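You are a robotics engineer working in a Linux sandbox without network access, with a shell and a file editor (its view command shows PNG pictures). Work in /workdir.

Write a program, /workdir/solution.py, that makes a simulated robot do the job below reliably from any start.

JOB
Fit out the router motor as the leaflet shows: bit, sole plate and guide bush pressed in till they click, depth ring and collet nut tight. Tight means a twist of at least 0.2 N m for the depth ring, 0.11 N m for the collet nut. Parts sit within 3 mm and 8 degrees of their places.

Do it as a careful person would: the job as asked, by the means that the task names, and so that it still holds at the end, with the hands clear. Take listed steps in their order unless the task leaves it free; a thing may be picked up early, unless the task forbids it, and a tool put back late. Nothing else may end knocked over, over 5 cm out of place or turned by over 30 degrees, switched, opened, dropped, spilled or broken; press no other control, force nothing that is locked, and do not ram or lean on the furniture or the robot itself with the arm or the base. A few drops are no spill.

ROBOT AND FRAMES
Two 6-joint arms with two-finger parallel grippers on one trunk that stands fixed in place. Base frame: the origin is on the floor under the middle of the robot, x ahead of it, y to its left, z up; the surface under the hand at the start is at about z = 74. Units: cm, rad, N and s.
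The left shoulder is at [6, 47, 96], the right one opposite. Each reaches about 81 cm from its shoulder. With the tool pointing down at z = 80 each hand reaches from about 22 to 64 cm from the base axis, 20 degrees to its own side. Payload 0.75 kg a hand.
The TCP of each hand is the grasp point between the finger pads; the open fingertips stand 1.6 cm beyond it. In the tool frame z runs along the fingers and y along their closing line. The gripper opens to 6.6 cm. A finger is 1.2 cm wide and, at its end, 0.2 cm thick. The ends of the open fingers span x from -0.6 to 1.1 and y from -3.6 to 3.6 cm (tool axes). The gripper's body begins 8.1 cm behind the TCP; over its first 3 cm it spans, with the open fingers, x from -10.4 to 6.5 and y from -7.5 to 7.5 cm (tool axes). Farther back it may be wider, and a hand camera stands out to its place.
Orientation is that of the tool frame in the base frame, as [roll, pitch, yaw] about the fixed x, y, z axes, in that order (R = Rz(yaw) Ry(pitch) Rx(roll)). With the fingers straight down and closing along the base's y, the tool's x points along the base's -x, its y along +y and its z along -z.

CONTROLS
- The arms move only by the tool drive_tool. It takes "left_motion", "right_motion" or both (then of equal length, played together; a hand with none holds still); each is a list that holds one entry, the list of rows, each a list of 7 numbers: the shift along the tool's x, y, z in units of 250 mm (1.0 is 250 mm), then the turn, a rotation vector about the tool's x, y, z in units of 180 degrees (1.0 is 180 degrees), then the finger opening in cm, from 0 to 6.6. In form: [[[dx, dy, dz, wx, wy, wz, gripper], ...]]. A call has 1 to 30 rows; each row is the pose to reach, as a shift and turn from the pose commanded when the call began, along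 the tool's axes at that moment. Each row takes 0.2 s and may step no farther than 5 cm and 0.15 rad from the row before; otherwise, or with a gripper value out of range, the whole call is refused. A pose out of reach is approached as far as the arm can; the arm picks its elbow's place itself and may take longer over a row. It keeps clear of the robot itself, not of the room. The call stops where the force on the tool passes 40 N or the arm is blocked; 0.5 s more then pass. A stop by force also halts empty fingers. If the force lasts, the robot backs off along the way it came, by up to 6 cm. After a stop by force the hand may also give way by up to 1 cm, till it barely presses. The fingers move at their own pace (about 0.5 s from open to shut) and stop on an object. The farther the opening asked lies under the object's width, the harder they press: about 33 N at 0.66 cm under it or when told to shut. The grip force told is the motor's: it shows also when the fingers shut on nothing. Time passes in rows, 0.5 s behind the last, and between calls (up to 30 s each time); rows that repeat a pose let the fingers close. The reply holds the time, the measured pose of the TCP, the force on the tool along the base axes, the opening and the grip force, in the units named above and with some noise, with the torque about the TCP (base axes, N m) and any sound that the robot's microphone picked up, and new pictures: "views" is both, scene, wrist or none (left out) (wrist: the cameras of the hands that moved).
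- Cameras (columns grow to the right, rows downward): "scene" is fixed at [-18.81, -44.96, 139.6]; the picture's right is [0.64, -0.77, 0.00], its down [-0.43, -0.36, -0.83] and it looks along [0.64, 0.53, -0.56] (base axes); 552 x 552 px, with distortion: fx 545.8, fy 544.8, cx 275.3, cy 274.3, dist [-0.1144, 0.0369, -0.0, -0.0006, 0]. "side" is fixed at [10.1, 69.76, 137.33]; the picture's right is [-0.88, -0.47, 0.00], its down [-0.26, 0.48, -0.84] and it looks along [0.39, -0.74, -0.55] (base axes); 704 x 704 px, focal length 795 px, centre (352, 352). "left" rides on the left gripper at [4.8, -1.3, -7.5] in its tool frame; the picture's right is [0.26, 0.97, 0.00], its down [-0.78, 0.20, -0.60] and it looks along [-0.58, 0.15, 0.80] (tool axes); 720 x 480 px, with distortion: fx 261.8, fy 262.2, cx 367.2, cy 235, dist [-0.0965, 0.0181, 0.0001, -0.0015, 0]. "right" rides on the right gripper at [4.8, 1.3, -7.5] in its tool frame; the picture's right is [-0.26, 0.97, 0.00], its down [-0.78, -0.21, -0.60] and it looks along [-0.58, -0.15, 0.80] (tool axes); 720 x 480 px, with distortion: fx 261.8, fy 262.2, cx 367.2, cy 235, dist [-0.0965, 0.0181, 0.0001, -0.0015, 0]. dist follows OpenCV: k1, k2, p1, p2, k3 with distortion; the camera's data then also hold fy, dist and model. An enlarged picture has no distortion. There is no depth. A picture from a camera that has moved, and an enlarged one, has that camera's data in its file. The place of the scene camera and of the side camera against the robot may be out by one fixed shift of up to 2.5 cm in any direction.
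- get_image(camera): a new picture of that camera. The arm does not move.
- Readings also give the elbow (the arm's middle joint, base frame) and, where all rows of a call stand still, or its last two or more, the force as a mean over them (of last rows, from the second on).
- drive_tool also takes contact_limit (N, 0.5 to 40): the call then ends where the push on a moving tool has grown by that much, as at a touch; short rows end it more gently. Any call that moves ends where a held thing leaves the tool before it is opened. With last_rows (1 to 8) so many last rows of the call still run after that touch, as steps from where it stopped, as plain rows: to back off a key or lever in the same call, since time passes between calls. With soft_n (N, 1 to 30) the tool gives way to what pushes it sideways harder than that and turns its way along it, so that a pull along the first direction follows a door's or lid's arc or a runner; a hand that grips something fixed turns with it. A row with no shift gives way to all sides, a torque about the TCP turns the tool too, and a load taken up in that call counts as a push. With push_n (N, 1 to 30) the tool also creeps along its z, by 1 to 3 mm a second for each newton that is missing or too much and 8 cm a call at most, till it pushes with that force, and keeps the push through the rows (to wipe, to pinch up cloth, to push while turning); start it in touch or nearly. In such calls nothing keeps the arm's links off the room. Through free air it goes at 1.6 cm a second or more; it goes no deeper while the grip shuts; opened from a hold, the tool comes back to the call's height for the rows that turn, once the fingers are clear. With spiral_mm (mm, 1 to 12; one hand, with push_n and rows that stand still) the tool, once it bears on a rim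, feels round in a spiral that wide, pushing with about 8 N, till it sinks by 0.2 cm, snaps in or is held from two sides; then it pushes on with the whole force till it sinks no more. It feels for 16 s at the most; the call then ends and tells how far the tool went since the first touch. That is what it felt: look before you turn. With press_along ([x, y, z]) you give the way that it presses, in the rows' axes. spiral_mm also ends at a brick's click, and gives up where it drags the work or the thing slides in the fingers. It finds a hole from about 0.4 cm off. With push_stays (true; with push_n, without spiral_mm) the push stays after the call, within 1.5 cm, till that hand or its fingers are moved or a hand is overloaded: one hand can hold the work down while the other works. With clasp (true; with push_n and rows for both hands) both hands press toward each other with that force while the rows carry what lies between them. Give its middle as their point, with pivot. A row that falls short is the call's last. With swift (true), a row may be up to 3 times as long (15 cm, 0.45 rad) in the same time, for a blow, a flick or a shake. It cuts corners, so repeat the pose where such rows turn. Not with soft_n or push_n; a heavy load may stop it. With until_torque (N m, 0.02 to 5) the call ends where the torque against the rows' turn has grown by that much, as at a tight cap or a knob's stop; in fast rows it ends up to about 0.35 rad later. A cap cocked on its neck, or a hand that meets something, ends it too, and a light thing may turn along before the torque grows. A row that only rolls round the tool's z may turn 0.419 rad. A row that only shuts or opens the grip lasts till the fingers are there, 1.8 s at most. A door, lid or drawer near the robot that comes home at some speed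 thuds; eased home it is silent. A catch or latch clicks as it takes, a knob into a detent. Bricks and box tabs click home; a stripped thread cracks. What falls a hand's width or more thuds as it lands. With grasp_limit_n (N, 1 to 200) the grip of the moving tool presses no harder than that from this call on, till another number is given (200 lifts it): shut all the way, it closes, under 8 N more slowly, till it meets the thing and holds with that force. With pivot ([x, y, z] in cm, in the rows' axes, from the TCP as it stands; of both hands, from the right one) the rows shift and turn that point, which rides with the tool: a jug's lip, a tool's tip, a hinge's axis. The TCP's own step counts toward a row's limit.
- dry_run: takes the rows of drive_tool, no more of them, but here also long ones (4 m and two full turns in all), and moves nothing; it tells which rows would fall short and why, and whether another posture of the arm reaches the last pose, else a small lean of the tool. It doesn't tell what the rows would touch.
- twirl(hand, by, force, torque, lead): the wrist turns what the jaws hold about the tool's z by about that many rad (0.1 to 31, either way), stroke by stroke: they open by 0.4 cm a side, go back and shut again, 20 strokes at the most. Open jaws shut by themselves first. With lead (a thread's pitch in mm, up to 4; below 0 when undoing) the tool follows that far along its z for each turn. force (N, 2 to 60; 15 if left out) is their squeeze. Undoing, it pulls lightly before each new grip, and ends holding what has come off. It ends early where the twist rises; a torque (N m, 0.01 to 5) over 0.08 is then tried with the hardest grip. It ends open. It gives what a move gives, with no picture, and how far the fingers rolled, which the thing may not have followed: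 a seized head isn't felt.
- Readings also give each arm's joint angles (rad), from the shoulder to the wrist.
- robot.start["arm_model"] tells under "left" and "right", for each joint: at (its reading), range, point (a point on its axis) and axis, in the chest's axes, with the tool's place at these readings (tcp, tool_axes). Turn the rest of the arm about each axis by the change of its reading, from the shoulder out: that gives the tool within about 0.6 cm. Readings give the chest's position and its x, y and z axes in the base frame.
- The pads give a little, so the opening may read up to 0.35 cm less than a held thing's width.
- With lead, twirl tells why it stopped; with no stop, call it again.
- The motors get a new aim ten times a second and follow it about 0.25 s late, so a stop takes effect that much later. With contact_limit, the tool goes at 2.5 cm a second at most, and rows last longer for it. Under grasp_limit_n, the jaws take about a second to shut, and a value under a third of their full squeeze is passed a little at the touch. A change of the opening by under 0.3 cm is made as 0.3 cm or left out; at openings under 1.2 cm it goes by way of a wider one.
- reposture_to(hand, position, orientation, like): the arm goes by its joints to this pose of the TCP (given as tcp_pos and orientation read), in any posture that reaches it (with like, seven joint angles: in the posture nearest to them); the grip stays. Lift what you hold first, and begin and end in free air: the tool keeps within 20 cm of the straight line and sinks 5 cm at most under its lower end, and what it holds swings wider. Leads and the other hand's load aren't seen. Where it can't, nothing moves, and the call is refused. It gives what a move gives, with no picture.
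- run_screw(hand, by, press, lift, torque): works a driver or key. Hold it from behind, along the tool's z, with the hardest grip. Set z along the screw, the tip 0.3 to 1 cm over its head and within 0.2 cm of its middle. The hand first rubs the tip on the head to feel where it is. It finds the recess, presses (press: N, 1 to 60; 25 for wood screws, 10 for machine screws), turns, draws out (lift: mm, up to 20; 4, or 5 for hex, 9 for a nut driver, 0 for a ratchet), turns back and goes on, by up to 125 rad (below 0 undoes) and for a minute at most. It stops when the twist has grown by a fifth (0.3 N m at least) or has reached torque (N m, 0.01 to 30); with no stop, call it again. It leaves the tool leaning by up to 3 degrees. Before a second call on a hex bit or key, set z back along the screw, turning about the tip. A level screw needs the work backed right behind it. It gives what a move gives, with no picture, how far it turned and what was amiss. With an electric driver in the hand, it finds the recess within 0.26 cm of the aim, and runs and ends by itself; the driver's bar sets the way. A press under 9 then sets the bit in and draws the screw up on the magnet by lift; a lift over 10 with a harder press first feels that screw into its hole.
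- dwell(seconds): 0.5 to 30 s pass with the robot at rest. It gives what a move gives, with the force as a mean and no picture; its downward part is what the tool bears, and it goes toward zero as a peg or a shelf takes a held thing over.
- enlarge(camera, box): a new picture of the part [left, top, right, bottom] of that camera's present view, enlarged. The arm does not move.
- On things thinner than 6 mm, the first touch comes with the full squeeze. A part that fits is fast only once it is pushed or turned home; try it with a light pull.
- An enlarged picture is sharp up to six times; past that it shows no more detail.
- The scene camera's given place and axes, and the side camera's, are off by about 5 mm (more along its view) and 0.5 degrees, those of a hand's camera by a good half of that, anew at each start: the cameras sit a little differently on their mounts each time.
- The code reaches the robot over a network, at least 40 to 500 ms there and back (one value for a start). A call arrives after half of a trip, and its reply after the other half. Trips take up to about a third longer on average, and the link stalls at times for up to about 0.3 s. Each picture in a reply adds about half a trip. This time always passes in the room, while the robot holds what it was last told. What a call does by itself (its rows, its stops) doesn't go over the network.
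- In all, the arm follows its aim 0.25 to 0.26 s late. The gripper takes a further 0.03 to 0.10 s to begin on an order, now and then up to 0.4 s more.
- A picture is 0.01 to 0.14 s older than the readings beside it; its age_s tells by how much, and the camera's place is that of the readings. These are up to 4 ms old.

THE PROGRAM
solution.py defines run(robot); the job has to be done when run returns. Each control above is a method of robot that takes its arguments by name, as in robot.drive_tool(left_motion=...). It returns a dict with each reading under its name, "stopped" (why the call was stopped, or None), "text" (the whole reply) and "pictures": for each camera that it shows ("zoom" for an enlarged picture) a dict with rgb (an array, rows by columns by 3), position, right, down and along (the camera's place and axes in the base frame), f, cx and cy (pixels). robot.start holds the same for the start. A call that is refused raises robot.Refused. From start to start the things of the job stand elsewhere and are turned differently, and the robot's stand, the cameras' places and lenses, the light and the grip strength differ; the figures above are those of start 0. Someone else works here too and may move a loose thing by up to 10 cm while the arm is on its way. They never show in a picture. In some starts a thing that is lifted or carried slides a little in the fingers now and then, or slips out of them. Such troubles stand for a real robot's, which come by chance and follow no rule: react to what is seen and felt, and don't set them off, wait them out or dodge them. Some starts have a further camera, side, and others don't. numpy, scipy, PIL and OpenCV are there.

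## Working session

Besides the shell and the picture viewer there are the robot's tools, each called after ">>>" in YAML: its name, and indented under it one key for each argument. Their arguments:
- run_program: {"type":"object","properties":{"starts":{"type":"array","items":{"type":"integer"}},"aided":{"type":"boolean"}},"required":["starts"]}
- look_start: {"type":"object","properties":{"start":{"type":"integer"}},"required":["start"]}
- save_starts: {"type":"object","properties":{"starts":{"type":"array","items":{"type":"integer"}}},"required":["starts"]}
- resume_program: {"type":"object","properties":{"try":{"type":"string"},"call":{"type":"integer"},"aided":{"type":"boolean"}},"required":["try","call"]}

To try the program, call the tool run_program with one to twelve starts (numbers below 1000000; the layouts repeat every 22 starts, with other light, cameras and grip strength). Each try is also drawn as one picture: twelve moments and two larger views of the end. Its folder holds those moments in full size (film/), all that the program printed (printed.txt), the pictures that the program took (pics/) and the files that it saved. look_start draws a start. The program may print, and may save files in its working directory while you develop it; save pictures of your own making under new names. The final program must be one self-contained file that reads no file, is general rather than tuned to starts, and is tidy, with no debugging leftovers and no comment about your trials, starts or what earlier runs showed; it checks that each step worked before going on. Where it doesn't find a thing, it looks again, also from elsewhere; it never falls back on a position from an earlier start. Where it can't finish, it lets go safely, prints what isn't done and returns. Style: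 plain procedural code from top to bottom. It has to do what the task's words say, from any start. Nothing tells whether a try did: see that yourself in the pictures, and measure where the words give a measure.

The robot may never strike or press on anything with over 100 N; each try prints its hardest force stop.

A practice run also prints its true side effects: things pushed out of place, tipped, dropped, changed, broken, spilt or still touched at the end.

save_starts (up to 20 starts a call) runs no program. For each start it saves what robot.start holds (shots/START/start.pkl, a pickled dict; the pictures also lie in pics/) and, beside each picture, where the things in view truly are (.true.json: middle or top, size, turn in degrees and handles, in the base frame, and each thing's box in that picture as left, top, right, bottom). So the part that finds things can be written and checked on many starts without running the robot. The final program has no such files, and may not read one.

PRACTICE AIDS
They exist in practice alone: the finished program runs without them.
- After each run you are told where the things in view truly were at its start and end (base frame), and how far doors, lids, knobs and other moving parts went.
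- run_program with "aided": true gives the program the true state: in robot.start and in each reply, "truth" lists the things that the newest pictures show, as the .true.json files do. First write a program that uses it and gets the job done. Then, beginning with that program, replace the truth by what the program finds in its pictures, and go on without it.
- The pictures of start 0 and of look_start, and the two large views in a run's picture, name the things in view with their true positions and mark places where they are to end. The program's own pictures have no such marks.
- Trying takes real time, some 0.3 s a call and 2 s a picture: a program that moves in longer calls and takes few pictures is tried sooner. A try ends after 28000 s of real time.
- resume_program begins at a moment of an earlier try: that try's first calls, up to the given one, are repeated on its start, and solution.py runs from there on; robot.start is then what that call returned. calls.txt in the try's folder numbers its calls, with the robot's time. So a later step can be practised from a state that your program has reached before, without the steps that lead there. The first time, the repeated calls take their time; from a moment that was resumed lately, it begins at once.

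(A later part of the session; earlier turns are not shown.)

```bash
cd /workdir && sed -n 1,560p solution.py
```

```text
"""Fits out the trim router as its leaflet shows.

The arms are first calibrated on the motor's jig. Each part is then found with the hand cameras,
picked up with a leaning hand, lined up over its place while both cameras watch, and pressed or
screwed home. Lengths are in cm, angles in rad, poses are 4 x 4 matrices in the base frame.
"""
from itertools import product
from types import SimpleNamespace as Record

import cv2
import numpy as np
from numpy.linalg import inv, norm
from scipy.optimize import least_squares
from scipy.spatial import ConvexHull
from scipy.spatial.transform import Rotation

DEG = np.pi / 180
X, Y, Z = range(3)
HANDS = ("left", "right")
OTHER = {"left": "right", "right": "left"}
SIDE = {"left": 1, "right": -1}
OPEN = 6.6

arms = {}      # hand -> its joints, calibration, grip and load
things = {}    # name -> pose of each thing that stands free, as last seen
fitted = {}    # name -> pose of each part on the motor, the motor included
clicks = []    # the times at which a snap was heard
misses = []    # hand and tool pose of each grip that came to nothing


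# ---------------------------------------------------------------- geometry

def frame(position=(0, 0, 0), axes=np.eye(3)):
    position = np.asarray(position, float)
    pose = np.zeros(np.broadcast_shapes(position.shape[:-1], np.shape(axes)[:-2]) + (4, 4))
    pose[..., :3, :3], pose[..., :3, 3], pose[..., 3, 3] = axes, position, 1
    return pose


def shift(x=0, y=0, z=0):
    return frame(np.stack(np.broadcast_arrays(x, y, z), -1))


def turn(axis, angle):
    i, j = (axis + 1) % 3, (axis + 2) % 3
    pose = np.zeros(np.shape(angle) + (4, 4))
    pose[..., axis, axis] = pose[..., 3, 3] = 1
    pose[..., i, i] = pose[..., j, j] = np.cos(angle)
    pose[..., j, i], pose[..., i, j] = np.sin(angle), -np.sin(angle)
    return pose


def motion(vector):
    """The pose for a shift and a rotation vector."""
    return frame(vector[..., :3], Rotation.from_rotvec(vector[..., 3:]).as_matrix())


def vector_of(pose):
    return np.concatenate([pose[..., :3, 3], Rotation.from_matrix(pose[..., :3, :3]).as_rotvec()], -1)


def apply(pose, points):
    return np.asarray(points) @ pose[..., :3, :3].swapaxes(-1, -2) + (pose[:3, 3] if pose.ndim == 2 else pose[..., None, :3, 3])


def spot(pose):
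    return pose[..., :3, 3]


def yaw_of(pose):
    return np.arctan2(pose[1, 0], pose[0, 0])


def lean_of(pose):
    return np.arccos(np.clip(pose[2, 2], -1, 1))


def wrap(angle):
    return (angle + np.pi) % (2 * np.pi) - np.pi


def about(point, change):
    """The change of pose, given along the base's axes, as it acts about a point."""
    return frame(point) @ change @ frame(-np.asarray(point))


def between(a, b, count):
    """Poses on the straight way from a to b, b included."""
    return a @ motion(np.linspace(0, 1, count + 1)[1:, None] * vector_of(inv(a) @ b))


def grid(*axes):
    """All combinations of the given values, as one array for each axis."""
    return np.array(list(product(*axes)), float).T


# ---------------------------------------------------------------- shapes
# A shape has edges, which are sought in pictures, and solids, which hide things and are steered round.
# Its origin is the middle of its foot, and z is up as it stands on the motor.

def line(a, b):
    return ("line", np.array(a, float), np.array(b, float))


def rim(radius, z, x=0, y=0):
    return ("rim", np.array([x, y, z], float), radius)


def flank(radius, z0, z1, x=0, y=0):
    return ("flank", np.array([x, y, z0], float), radius, z1 - z0)


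def cuboid(x, y, z0, z1):
    corners = [(-x, -y), (x, -y), (x, y), (-x, y)]
    edges = [line((*a, z), (*b, z)) for z in (z0, z1) for a, b in zip(corners, corners[1:] + corners[:1])]
    return edges + [line((*a, z0), (*a, z1)) for a in corners]


def hull(corners, bore=0):
    corners = np.array(corners, float)
    planes = np.unique(ConvexHull(corners).equations.round(6), axis=0)
    return Record(corners=corners, planes=planes, bore=bore, radius=0, centre=np.zeros(2))


def box(x0, x1, y0, y1, z0, z1, bore=0):
    return hull(list(product((x0, x1), (y0, y1), (z0, z1))), bore)


def drum(radius, z0, z1, bore=0, x=0, y=0):
    corners = [(x + radius * np.cos(a), y + radius * np.sin(a), z) for a in np.arange(16) * np.pi / 8 for z in (z0, z1)]
    planes = np.array([[0, 0, -1, z0], [0, 0, 1, -z1]], float)
    return Record(corners=np.array(corners), planes=planes, bore=bore, radius=radius, centre=np.array([x, y]))


def shape(edges, solids, rough=0.015):
    """Rough is how far the true edges may stray from the given ones."""
    corners = np.vstack([solid.corners for solid in solids])
    middle = (corners.min(0) + corners.max(0)) / 2
    return Record(edges=edges, solids=solids, rough=rough, corners=corners, middle=middle, size=norm(corners - middle, axis=1).max())


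def motor_shape():
    edges = cuboid(6, 8, 0, 1.8) + cuboid(4.6, 5.6, 1.8, 3.6)
    edges += [rim(0.375, 1.8, x, y) for x in (-4.8, 4.8) for y in (-6.9, 6.9)]
    edges += [rim(3.5, 3.6), flank(3.5, 3.6, 4.8), flank(3.19, 4.9, 8.0), flank(2.445, 10.2, 13.85), rim(2.445, 13.85),
              rim(2.255, 14.04), flank(0.868, 14.04, 16.55), rim(0.868, 14.04), rim(0.728, 16.65)]
    edges += [line((-2.42, y, 10.2), (-2.42, y, 13.85)) for y in (-0.35, 0.35)]
    return shape(edges, [box(-6, 6, -8, 8, 0, 1.8), box(-4.6, 4.6, -5.6, 5.6, 0, 3.6), drum(3.5, 3.6, 4.9),
                         drum(3.19, 4.8, 8.3), drum(2.445, 8.2, 13.85), drum(2.255, 8.2, 14.04), drum(0.868, 14, 16.65)])


def base_shape():
    half, inner, rib, wing = 2.895, 2.51, 2.02, 4.49
    sleeve, floor, under, top = 3.6, 4.13, 8.63, 9.07
    edges = [rim(2.9, 0), flank(2.9, 0, sleeve), rim(inner, floor)]
    edges += [line((x, -y, z), (x, y, z)) for x in (-half, half) for y, z in ((half, sleeve), (inner, floor))]
    solids = [drum(2.9, 0, sleeve, inner), box(-half, half, -half, half, sleeve, floor, inner)]
    for s in (1, -1):
        edges += [line((x, s * y, top), (x, s * wing, top)) for x, y in ((-half, rib), (half, inner))]
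        edges += [line((-half, s * y, z), (half, s * y, z)) for y, z in ((wing, under), (wing, top), (half, sleeve))]
        edges += [line((-1.92, s * inner, z), (half, s * inner, z)) for z in (floor, top)]
        edges += [line((half, s * inner, floor), (half, s * inner, top))]
        for x in (-half, half):
            edges += [line((x, s * half, under), (x, s * wing, under)), line((x, s * wing, under), (x, s * wing, top)),
                      line((x, s * half, sleeve), (x, s * half, under))]
        edges += [line((x, s * rib, floor), (x, s * rib, top)) for x in (-half, -2.7, -2.25, -1.92)]
        edges += [line((x, s * rib, top), (x, s * inner, top)) for x in (-2.7, -2.25, -1.92)]
        edges += [rim(0.295, top, 0, s * 3.7), flank(0.295, top, 9.5, 0, s * 3.7), rim(0.18, 9.6, 0, s * 3.7)]
        solids += [box(-half, half, s * inner, s * half, sleeve, top), box(-half, half, s * inner, s * wing, under, top),
                   box(-half, -2.7, s * rib, s * half, floor, top), box(-2.25, -1.92, s * rib, s * half, floor, top),
                   drum(0.295, top, 9.5, 0, 0, s * 3.7)]
    return shape(edges, solids)


def finger_shape(opening):
    edges, solids = [], []
    for s in (1, -1):
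        def at(x, y, z):
            return x, s * (opening / 2 + y), z
        edges += [line(at(-0.5, 0, 1.6), at(0.7, 0, 1.6)), line(at(0.7, 0, 1.6), at(0.7, 0.2, 1.6)),
                  line(at(-0.5, 0, 1.6), at(-1.1, 0.17, -0.4)), line(at(0.7, 0.2, 1.6), at(1.3, 0.9, -0.4))]
        sections = ((1.6, -0.5, 0.7, 0, 0.2), (-3, -1.9, 2.2, 0.39, 1.9), (-5, -2.5, 3.3, 0.55, 2.6), (-7.5, -2, 2.3, 0.6, 2.7))
        solids.append(hull([at(x, y, z) for z, x0, x1, y0, y1 in sections for x in (x0, x1) for y in (y0, y1)]))
    return shape(edges, solids)


SHAPES = {
    "motor": motor_shape(),
    "base": base_shape(),
    "ring": shape([rim(r, z) for r in (2.9, 2.55) for z in (0, 1.4)] + [flank(2.98, 0, 1.4)], [drum(2.9, 0, 1.4, 2.55)], 0.04),
    "collet": shape([rim(0.6, 0), rim(0.6, 2.57), flank(0.6, 0, 2.57), rim(0.41, 0), rim(0.41, 2.57)], [drum(0.6, 0, 2.57)]),
    "nut": shape([rim(1.3, 0), rim(0.97, 0), flank(1.3, 0, 2), rim(1.32, 2), rim(1.125, 2.2), rim(0.56, 2.2)],
                 [drum(1.31, 0, 2), drum(1.125, 0, 2.2)], 0.025),
    "bit": shape([rim(0.4, 0), flank(0.4, 0, 3.6), rim(0.5, 3.6), flank(0.5, 3.6, 6.4), rim(0.5, 6.4)], [drum(0.4, 0, 3.7), drum(0.5, 3.6, 6.4)]),
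    "shield": shape(cuboid(0.15, 2.3, 0, 4.8), [box(-0.15, 0.15, -2.3, 2.3, 0, 4.8)]),
    "sole": shape(cuboid(2.89, 4.49, 0, 0.77) + [rim(1.5, 0.77), rim(1.19, 0.38), rim(1.19, 0), rim(0.375, 0.77, 0, 3.7), rim(0.375, 0.77, 0, -3.7)],
                  [box(-2.89, 2.89, -4.49, 4.49, 0, 0.38, 1.19), box(-2.89, 2.89, -4.49, 4.49, 0.28, 0.77, 1.5)]),
    "bush": shape([rim(1.45, 0), rim(1.45, 0.39), flank(1.45, 0, 0.39), rim(0.85, 0.39), flank(0.85, 0.39, 1.31), rim(0.85, 1.31), rim(0.63, 1.31)],
                  [drum(1.45, 0, 0.39, 0.63), drum(0.85, 0, 1.31, 0.63)]),
    "block": shape(cuboid(3.5, 7.5, 0, 1.8) + [rim(0.64, 1.8, 0, 5)], [box(-3.5, 3.5, -7.5, 7.5, 0, 1.8)]),
    "rest": shape([], [box(-3.5, 3.5, -3.5, 3.5, 0, 1.35)]),
    "leaflet": shape([], [hull([(x, y, z) for y in (-21, 21) for x, z in ((-9.65, 0), (9.65, 0), (9.65, 26.5), (8, 26.5))])]),
    "wall": shape([], [box(0, 10, -90, 90, 0, 80)]),
    "trunk": shape([], [box(-30, 19, -70, 70, 0, 84.7)]),
}
SLITS = [line(*apply(turn(Z, k * np.pi / 3), [(0.6, y, 1.15), (0.6, y, 2.57)])) for k in range(6) for y in (-0.03, 0.03)]
SLIT_COLLET = shape(SHAPES["collet"].edges + SLITS, SHAPES["collet"].solids)    # tells its two ends apart
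CUTTER = shape(SHAPES["bit"].edges[2:], SHAPES["bit"].solids[1:], 0.06)


def distances(shape, points):
    """How far the points, given in the shape's frame, are from it at the least (below zero inside it)."""
    nearest = np.full(len(points), np.inf)
    for solid in shape.solids:
        away = (points @ solid.planes[:, :3].T + solid.planes[:, 3]).max(1)
        if solid.radius:
            away = np.maximum(away, norm(points[:, :2] - solid.centre, axis=1) - solid.radius)
        if solid.bore:
            away = np.maximum(away, solid.bore - norm(points[:, :2], axis=1))
        nearest = np.minimum(nearest, away)
    return nearest


def through_circle(start, way, radius):
    a, b = (way[:, :2] ** 2).sum(1) + 1e-12, (start * way[:, :2]).sum(1)
    root = np.sqrt(np.maximum(b * b - a * ((start ** 2).sum(1) - radius ** 2), 0))
    return (-b - root) / a, (-b + root) / a


def hidden(shape, points, eye, slack):
    """Which points the shape, shrunk by the slack, hides from the eye; all in the shape's frame."""
    way, covered = eye - points, np.zeros(len(points), bool)
    for solid in shape.solids:
        rate = way @ solid.planes[:, :3].T + 1e-12
        meets = -(points @ solid.planes[:, :3].T + solid.planes[:, 3] + slack) / rate
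        enter, leave = np.where(rate < 0, meets, 0).max(1, initial=0), np.where(rate > 0, meets, 1).min(1, initial=1)
        if solid.radius:
            a, b = through_circle(points[:, :2] - solid.centre, way, solid.radius - slack)
            enter, leave = np.maximum(enter, a), np.minimum(leave, b)
        hit = leave > enter + 1e-7
        if solid.bore:
            a, b = through_circle(points[:, :2], way, solid.bore + slack)
            hit &= (enter < a) | (leave > b)
        covered |= hit
    return covered


# ---------------------------------------------------------------- arms
# Joint angles q are the true ones: the readings plus the offsets found by calibration.

LINKS = ((Z, (0, 0, 0)), (Y, (5.955, 0, 30)), (Y, (0, 0, 20)), (Z, (0, 0, 10)), (Y, (0, 0, 10)), (Z, (0, 0, 9.98)))
LOWEST, HIGHEST = np.array([[-2.6, -1.5, 0.42, -2.85, 0.14, -2.85], [2.6, 1.16, 2.85, 2.85, 2.12, 2.85]])
READ_SIGNS = {"left": np.array([-1, 1, 1, -1, 1, -1]), "right": np.ones(6)}
STIFFNESS = np.array([150, 200, 200, 27, 100, 8]) * 100.0   # N cm / rad
SAG = np.array([0, 0.021, 0.006, 0, 0.001, 0])                 # how far a joint at rest settles from its command
DRAG = np.array([0.003, 0.018, 0.007, 0.005, 0.006, 0.005])    # how far it trails besides while it moves
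NOTICED = np.array([0.002, 0.002, 0.002, 0.01, 0.004, 0.01])   # the least move that is worth a lead
SLOW = np.array([0, 1, 1, 0, 0, 0])                            # the joints that take long to settle by themselves


def shoulder(hand):
    return np.array([6, 47 * SIDE[hand], 96.0])


def link_poses(hand, q):
    poses = [frame(shoulder(hand))]
    for joint, (axis, link) in enumerate(LINKS):
        poses.append(poses[-1] @ turn(axis, q[..., joint]) @ frame(link))
    return poses


def tool_at(hand, q=None):
    return link_poses(hand, arms[hand].q if q is None else q)[-1]


def joints_for(hand, pose):
    """The joint angles, elbow up and wrist bent down, that put the tool at the pose or nearest to it."""
    wrist = spot(pose) - 19.98 * pose[..., :3, Z] - shoulder(hand)
    upper, crank = np.hypot(5.955, 30), np.arctan2(5.955, 30)
    bend = np.arccos(np.clip(((wrist ** 2).sum(-1) - upper ** 2 - 900) / (60 * upper), -1, 1))
    q1 = np.arctan2(wrist[..., 1], wrist[..., 0])
    q2 = np.arctan2(norm(wrist[..., :2], axis=-1), wrist[..., 2]) - np.arctan2(30 * np.sin(bend), upper + 30 * np.cos(bend)) - crank
    q3 = bend + crank
    rest = turn(Y, -q2 - q3) @ turn(Z, -q1) @ pose
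    return np.stack([q1, q2, q3, np.arctan2(rest[..., 1, 2], rest[..., 0, 2]), np.arccos(np.clip(rest[..., 2, 2], -1, 1)),
                     np.arctan2(rest[..., 2, 1], -rest[..., 2, 0])], -1)


def reachable(q):
    return ((q > LOWEST) & (q < HIGHEST)).all(-1)


def strain(q):
    """Grows as the arm comes near full stretch, a straight wrist or a joint's end."""
    near = np.maximum(LOWEST + (0.4, 0.4, 0.6, 1.0, 0.3, 0.8) - q, q - HIGHEST + (0.4, 0.3, 0.4, 1.0, 0.3, 0.8))
    return (np.maximum(near, 0) ** 2 * (5, 5, 8, 2, 15, 2)).sum(-1)


def leaning(yaw, tilt):
    """The tool's axes when it leans from straight down towards the yaw, its camera underneath."""
    return turn(Z, yaw) @ turn(Y, np.pi - tilt)


def bearing(hand, point):
    return np.arctan2(*(point - shoulder(hand))[1::-1])


def read_pose(reply, hand):
    return frame(reply[hand + "_tcp_pos"], Rotation.from_euler("xyz", reply[hand + "_orientation"]).as_matrix())


def note(reply):
    """Keeps the readings of a reply."""
    for hand, arm in arms.items():
        arm.q = joints_for(hand, read_pose(reply, hand)) + arm.offset
        arm.opening, arm.force = reply[hand + "_opening"], np.array(reply[hand + "_force"])
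        arm.torque = np.array(reply[hand + "_torque"])
    if "snap" in reply["text"] or "click" in reply["text"]:
        clicks.append(reply["time"])
    return reply


def command_for(hand, q, ways=0):
    """The joint angles to command for q, at rest or moving these ways. The shoulder lags the more, the farther the arm is out."""
    arm = arms[hand]
    lags = np.zeros(q.shape) + arm.sag - ways * arm.drag
    lags[..., 1] *= 0.3 + 0.73 * np.sin(q[..., 1] + 0.2) + 0.36 * np.sin(q[..., 1] + q[..., 2])
    return q - arm.offset - lags


def take_command(robot, hand):
    """Commands the arm to stay where it is, so that its commanded pose is known. A stop or an overload changes that pose."""
    arm = arms[hand]
    q = command_for(hand, arm.q)
    arm.command = tool_at(hand, q)
    angles = Rotation.from_matrix(arm.command[:3, :3]).as_euler("xyz")
    try:
        note(robot.reposture_to(hand=hand, position=spot(arm.command).tolist(), orientation=angles.tolist(),
                                like=np.insert(q * READ_SIGNS[hand], 2, 0).tolist()))
    except robot.Refused:
        arm.command = tool_at(hand, arm.q - arm.offset)


def send(robot, hand, commands):
    """Plays commanded poses. Returns whether every row ran."""
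    arm, poses = arms[hand], [arms[hand].command]
    for command in commands:
        step = vector_of(inv(poses[-1]) @ command)
        poses += list(between(poses[-1], command, int(max(norm(step[:3]) / 4.5, norm(step[3:]) / 0.14)) + 1))
    for first in range(1, len(poses), 30):
        batch = np.array(poses[first:first + 30])
        rows = vector_of(inv(arm.command) @ batch) / (25, 25, 25, np.pi, np.pi, np.pi)
        rows = np.c_[rows, np.full(len(rows), arm.grip)].tolist()
        reply = note(robot.drive_tool(**{hand + "_motion": [rows]}, views="none"))
        arm.command = batch[-1]
        if "left the tool" in reply["text"]:
            arm.load = None
        if reply["stopped"] or "out of reach" in reply["text"]:
            take_command(robot, hand)
            return False
    return True


def yielding(hand, q, force):
    """How far the joints' commands must lead for the tool to push with this force."""
    poses = link_poses(hand, q)
    axes = np.array([pose[:3, axis] for pose, (axis, _) in zip(poses, LINKS)])
    levers = spot(poses[-1]) - spot(np.array(poses[:-1]))
    return np.cross(axes, levers) @ force / STIFFNESS


def follow(robot, hand, path, pace=1.0, free=True, rest=True):
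    """Moves through joint angles, each command leading its joint by the lag that friction causes.

    With rest the lead is dropped at the end, else the joints creep on. In free air the lag is learnt
    anew from where they arrive.
    """
    arm = arms[hand]
    path = np.vstack([arm.q, path])
    steps = vector_of(inv(tool_at(hand, path[:-1])) @ tool_at(hand, path[1:]))
    lengths = np.max([norm(steps[:, :3], axis=1) / 3.5, norm(steps[:, 3:], axis=1) / 0.13, abs(np.diff(path, axis=0)).max(1) / 0.25], 0)
    marks = np.r_[0, np.cumsum(lengths + 1e-9)]
    count = int(marks[-1] / pace) + 2
    speeds = np.minimum(np.minimum(np.arange(count), np.arange(count)[::-1]) + 1, 3)
    times = np.cumsum(speeds) / speeds.sum() * marks[-1]
    aims = np.stack([np.interp(times, marks, angles) for angles in path.T], 1)
    ways = np.clip(np.diff(np.vstack([path[0], aims]), axis=0) / np.diff(np.r_[0, times])[:, None] * marks[-1] / NOTICED, -1, 1)
    last = ways[-1] * SLOW
    aims, ways = np.vstack([aims, path[[-1] * 3]]), np.vstack([ways, ways[-1], last, 0 * last if rest else last])
    done = send(robot, hand, tool_at(hand, command_for(hand, aims, ways)))
    if done and free and abs(arm.q - path[-1]).max() > 0.04:
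        take_command(robot, hand)
    elif done and free:
        miss = np.clip(arm.q - path[-1], -0.01, 0.01) * (abs(last) == 1)
        arm.sag, arm.drag = np.clip(arm.sag + 0.25 * miss, SAG - 0.015, SAG + 0.015), arm.drag - 0.25 * miss * last
    return done


def go_straight(robot, hand, goal, **how):
    return follow(robot, hand, joints_for(hand, between(tool_at(hand), goal, 12)), **how)


def rest(robot, hand):
    return send(robot, hand, [tool_at(hand, command_for(hand, arms[hand].q))])


def approach(robot, hand, goal, way=(0, 0, -1), step=0.13):
    """Closes in on the goal along a way in short steps, steering out all drift. Returns how far short it stays."""
    arm, way = arms[hand], np.array(way, float)
    left = (spot(goal) - spot(tool_at(hand))) @ way
    moving = go_straight(robot, hand, frame(-way * max(left - 0.35, 0)) @ goal, pace=0.3, free=False, rest=False)
    start, lead, trail = arm.command, np.zeros(3), 0
    for _ in range(60):
        miss = spot(goal) - spot(tool_at(hand))
        trail, left = max(0, trail + miss @ way - left), miss @ way
        if not moving or left < 0.06 or trail > (0.3 if -arm.force @ way > 9 else 0.9):
            break
        aside = np.clip(miss - left * way, -0.25, 0.25)
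        ahead = min(step if norm(aside) < 0.1 else step / 2, max(0.6 * left, 0.08))
        lead, trail = lead + 0.4 * aside + ahead * way, 0.9 * trail + ahead
        moving = send(robot, hand, [frame(lead + 0.7 * aside) @ start])
    rest(robot, hand)
    return left


def bear_down(robot, hand, most):
    """Pushes straight down, harder and harder, till something snaps. Returns whether it did."""
    arm, start, heard = arms[hand], tool_at(hand), len(clicks)
    push = np.zeros(3)
    for force in np.r_[np.arange(4, most, 2.5), most, most]:
        push += 0.5 * ((0, 0, force) - arm.force)
        sunk = start[2, 3] - tool_at(hand)[2, 3]
        q = joints_for(hand, shift(z=-sunk) @ start)
        if len(clicks) > heard or sunk > 0.9 or not send(robot, hand, [tool_at(hand, command_for(hand, q) - yielding(hand, q, push))] * 2):
            break
    rest(robot, hand)
    return len(clicks) > heard


def set_grip(robot, hand, opening):
    arm = arms[hand]
    arm.grip = opening
    send(robot, hand, [arm.command] * 3)
    return arm.opening


# ---------------------------------------------------------------- keeping clear

def hand_spheres(hand):
    """The shut hand as spheres in the tool frame: x, y, z, radius, and the way along y that each goes on opening."""
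    spheres = [(x, s * y, 1.6 - back, 0, s) for back in (0, 0.4, 0.8, 1.3, 2, 2.8, 3.7, 4.7, 5.7, 6.7, 8) for s in (1, -1)
               for x in (-0.5 - 0.3 * min(back, 6.7), 0.1, 0.7 + 0.33 * back * (back < 7)) for y in (0.086 * back, min(0.2 + 0.36 * back, 2.7))]
    spheres += [(x, y, -8.9, 1.4, 0) for x in (-0.9, 0.9) for y in np.linspace(-6.5, 6.5, 8)]
    spheres += [(5.3, -1.3 * SIDE[hand], -8.3, 1.4, 0), (2.8, 0, -9.5, 1.5, 0), (-8.6, 0, -11.2, 3.2, 0), (-4, 0, -11.5, 2.6, 0),
                (-0.5, 0, -11.5, 3, 0), (0, 0, -15.5, 3.8, 0), (0, 0, -20, 4.5, 0)]
    return np.array(spheres)


def arm_spheres(hand, q, opening):
    """Centres for each row of joint angles, and radii, of spheres that cover the arm."""
    poses, spheres = link_poses(hand, q), hand_spheres(hand)
    centres = spheres[:, :3] + np.multiply.outer(opening, spheres[:, 4:] * (0, 0.5, 0))
    forearm = [spot(poses[2]) + k * (spot(poses[4]) - spot(poses[2])) for k in np.linspace(0, 0.85, 7)]
    return np.concatenate([apply(poses[-1], centres), np.stack(forearm, -2)], -2), np.r_[spheres[:, 3], [4.2] * 7]


def bench_height():
    return fitted["motor"][2, 3] if fitted else 74.0


def room_for(points, radii, skip=()):
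    """For each row of spheres, the least distance to the things that aren't skipped."""
    gaps = np.full(points.shape[:-1], 9.0)
    for name, pose in {**things, **fitted}.items():
        near = norm(points - apply(pose, SHAPES[name].middle), axis=-1) < SHAPES[name].size + radii + 5
        if name not in skip and near.any():
            away = distances(SHAPES[name], apply(inv(pose), points[near])) - np.broadcast_to(radii, near.shape)[near]
            gaps[near] = np.minimum(gaps[near], away)
    return gaps.min(-1)


def room_between(points, radii, hand, q):
    """For each row of spheres, the least distance to an arm at the joint angles q."""
    centres, sizes = arm_spheres(hand, q, OPEN)
    keep = (sizes > 0) | (np.arange(len(sizes)) % 7 == 0)
    few = (radii > 0) | (np.arange(len(radii)) % 7 == 0)
    return (norm(points[:, few, None] - centres[keep], axis=-1) - radii[few, None] - sizes[keep]).min((1, 2))


def room(hand, q, opening=None, skip=(), load=None, alone=False):
    """For each row of joint angles, the clearance of the arm and of its load (name, pose in the tool)."""
    points, radii = arm_spheres(hand, q, arms[hand].opening if opening is None else opening)
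    gaps = room_for(points, radii, skip)
    lows = points[..., 2] - radii - bench_height()
    gaps = np.minimum(gaps, np.where(radii > 0, lows, 6 * lows).min(-1))
    if load:
        carried = apply(tool_at(hand, q) @ load[1], SHAPES[load[0]].corners)
        gaps = np.min([gaps, room_for(carried, 0.3, skip), carried[..., 2].min(-1) - bench_height()], 0)
    if not alone:
        gaps = np.minimum(gaps, room_between(points, radii, OTHER[hand], arms[OTHER[hand]].q) - 1.5)
    return gaps


def lifted(hand, q):
    """Joint angles for the same tool pose, raised and drawn towards the shoulder by various amounts."""
    pose = tool_at(hand, q)
    up, back = grid((0, 5, 11, 18, 26), (0, 6, 14, -5))
    angle = bearing(hand, spot(pose))
    options = joints_for(hand, shift(-back * np.cos(angle), -back * np.sin(angle), up) @ pose)
    return np.vstack([q, options[1:][reachable(options[1:])]])


def route(hand, goal, least):
    """The corners of the shortest way to joint angles that gives all things a wide berth, and never less than the least."""
    arm, best = arms[hand], (np.inf, None)

    def leg(a, b):
        path = np.linspace(a, b, int(abs(b - a).max() / 0.04) + 3)
        gaps, places = room(hand, path, load=arm.load), spot(tool_at(hand, path))
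        steps = norm(np.diff(places, axis=0), axis=1) + 4 * abs(b - a).max() / len(path)
        return (steps * (1 + np.maximum(5 - gaps[1:], 0) ** 2 / 3)).sum() if gaps.min() > least else np.inf

    outs = [(leg(arm.q, q), q) for q in lifted(hand, arm.q)]
    ins = [(leg(q, goal), q) for q in lifted(hand, goal)]
    for (first, a), (last, b) in sorted(product(outs, ins), key=lambda pair: pair[0][0] + pair[1][0]):
        if first + last + norm(spot(tool_at(hand, a)) - spot(tool_at(hand, b))) + 4 * abs(b - a).max() < 0.9 * best[0]:
            best = min(best, (first + last + leg(a, b), [arm.q, a, b, goal]), key=lambda way: way[0])
    return best[1]


def travel(robot, hand, goal):
    """Goes to joint angles, by a tighter way if there is no roomy one. Returns whether it got there."""
    ends = room(hand, np.array([arms[hand].q, goal]), load=arms[hand].load).min()
    corners = route(hand, goal, min(1.0, ends - 0.15)) or route(hand, goal, min(0.3, ends - 0.3))
    return corners is not None and follow(robot, hand, np.vstack([np.linspace(a, b, 12)[1:] for a, b in zip(corners, corners[1:])]))


def withdraw(robot, hand):
    """Draws the empty fingers straight back and up from what stands between them, by the roomiest way."""
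    share, (up, back) = np.linspace(0, 1, 12)[1:, None], np.array([(0, 7), (2, 6.5), (4, 5), (6, 2.5), (0, 4), (2, 2)]).T
    q = joints_for(hand, shift(z=share * up) @ tool_at(hand) @ shift(z=-share * back))
    gaps = room(hand, q.reshape(-1, 6)).reshape(len(share), -1)
    worth = (np.minimum(gaps, 1.5) + 20 * np.minimum(gaps, 0.2) + 5 * reachable(q)).sum(0) - strain(q[-1])
    follow(robot, hand, q[:, worth.argmax()], pace=0.4, free=False)


def open_to(robot, hand, opening):
    """Sets the empty fingers, after drawing them back to where they have room for it."""
    if arms[hand].grip != opening:
        q = joints_for(hand, tool_at(hand) @ shift(z=-np.arange(0, 13, 1.5)))
        gaps = np.min([room(hand, q, width) for width in np.linspace(arms[hand].opening, opening, 6)], 0)
        nearest = np.argmax(np.minimum(gaps, 0.8))
        if nearest == 0 or travel(robot, hand, q[nearest]):
            set_grip(robot, hand, opening)
    return arms[hand].grip == opening


def park(robot, hand):
    """Takes the hand up and aside, out of the other's way."""
    goal = joints_for(hand, shift(30, 34 * SIDE[hand], 106) @ leaning(-0.4 * SIDE[hand], 0.3))
```

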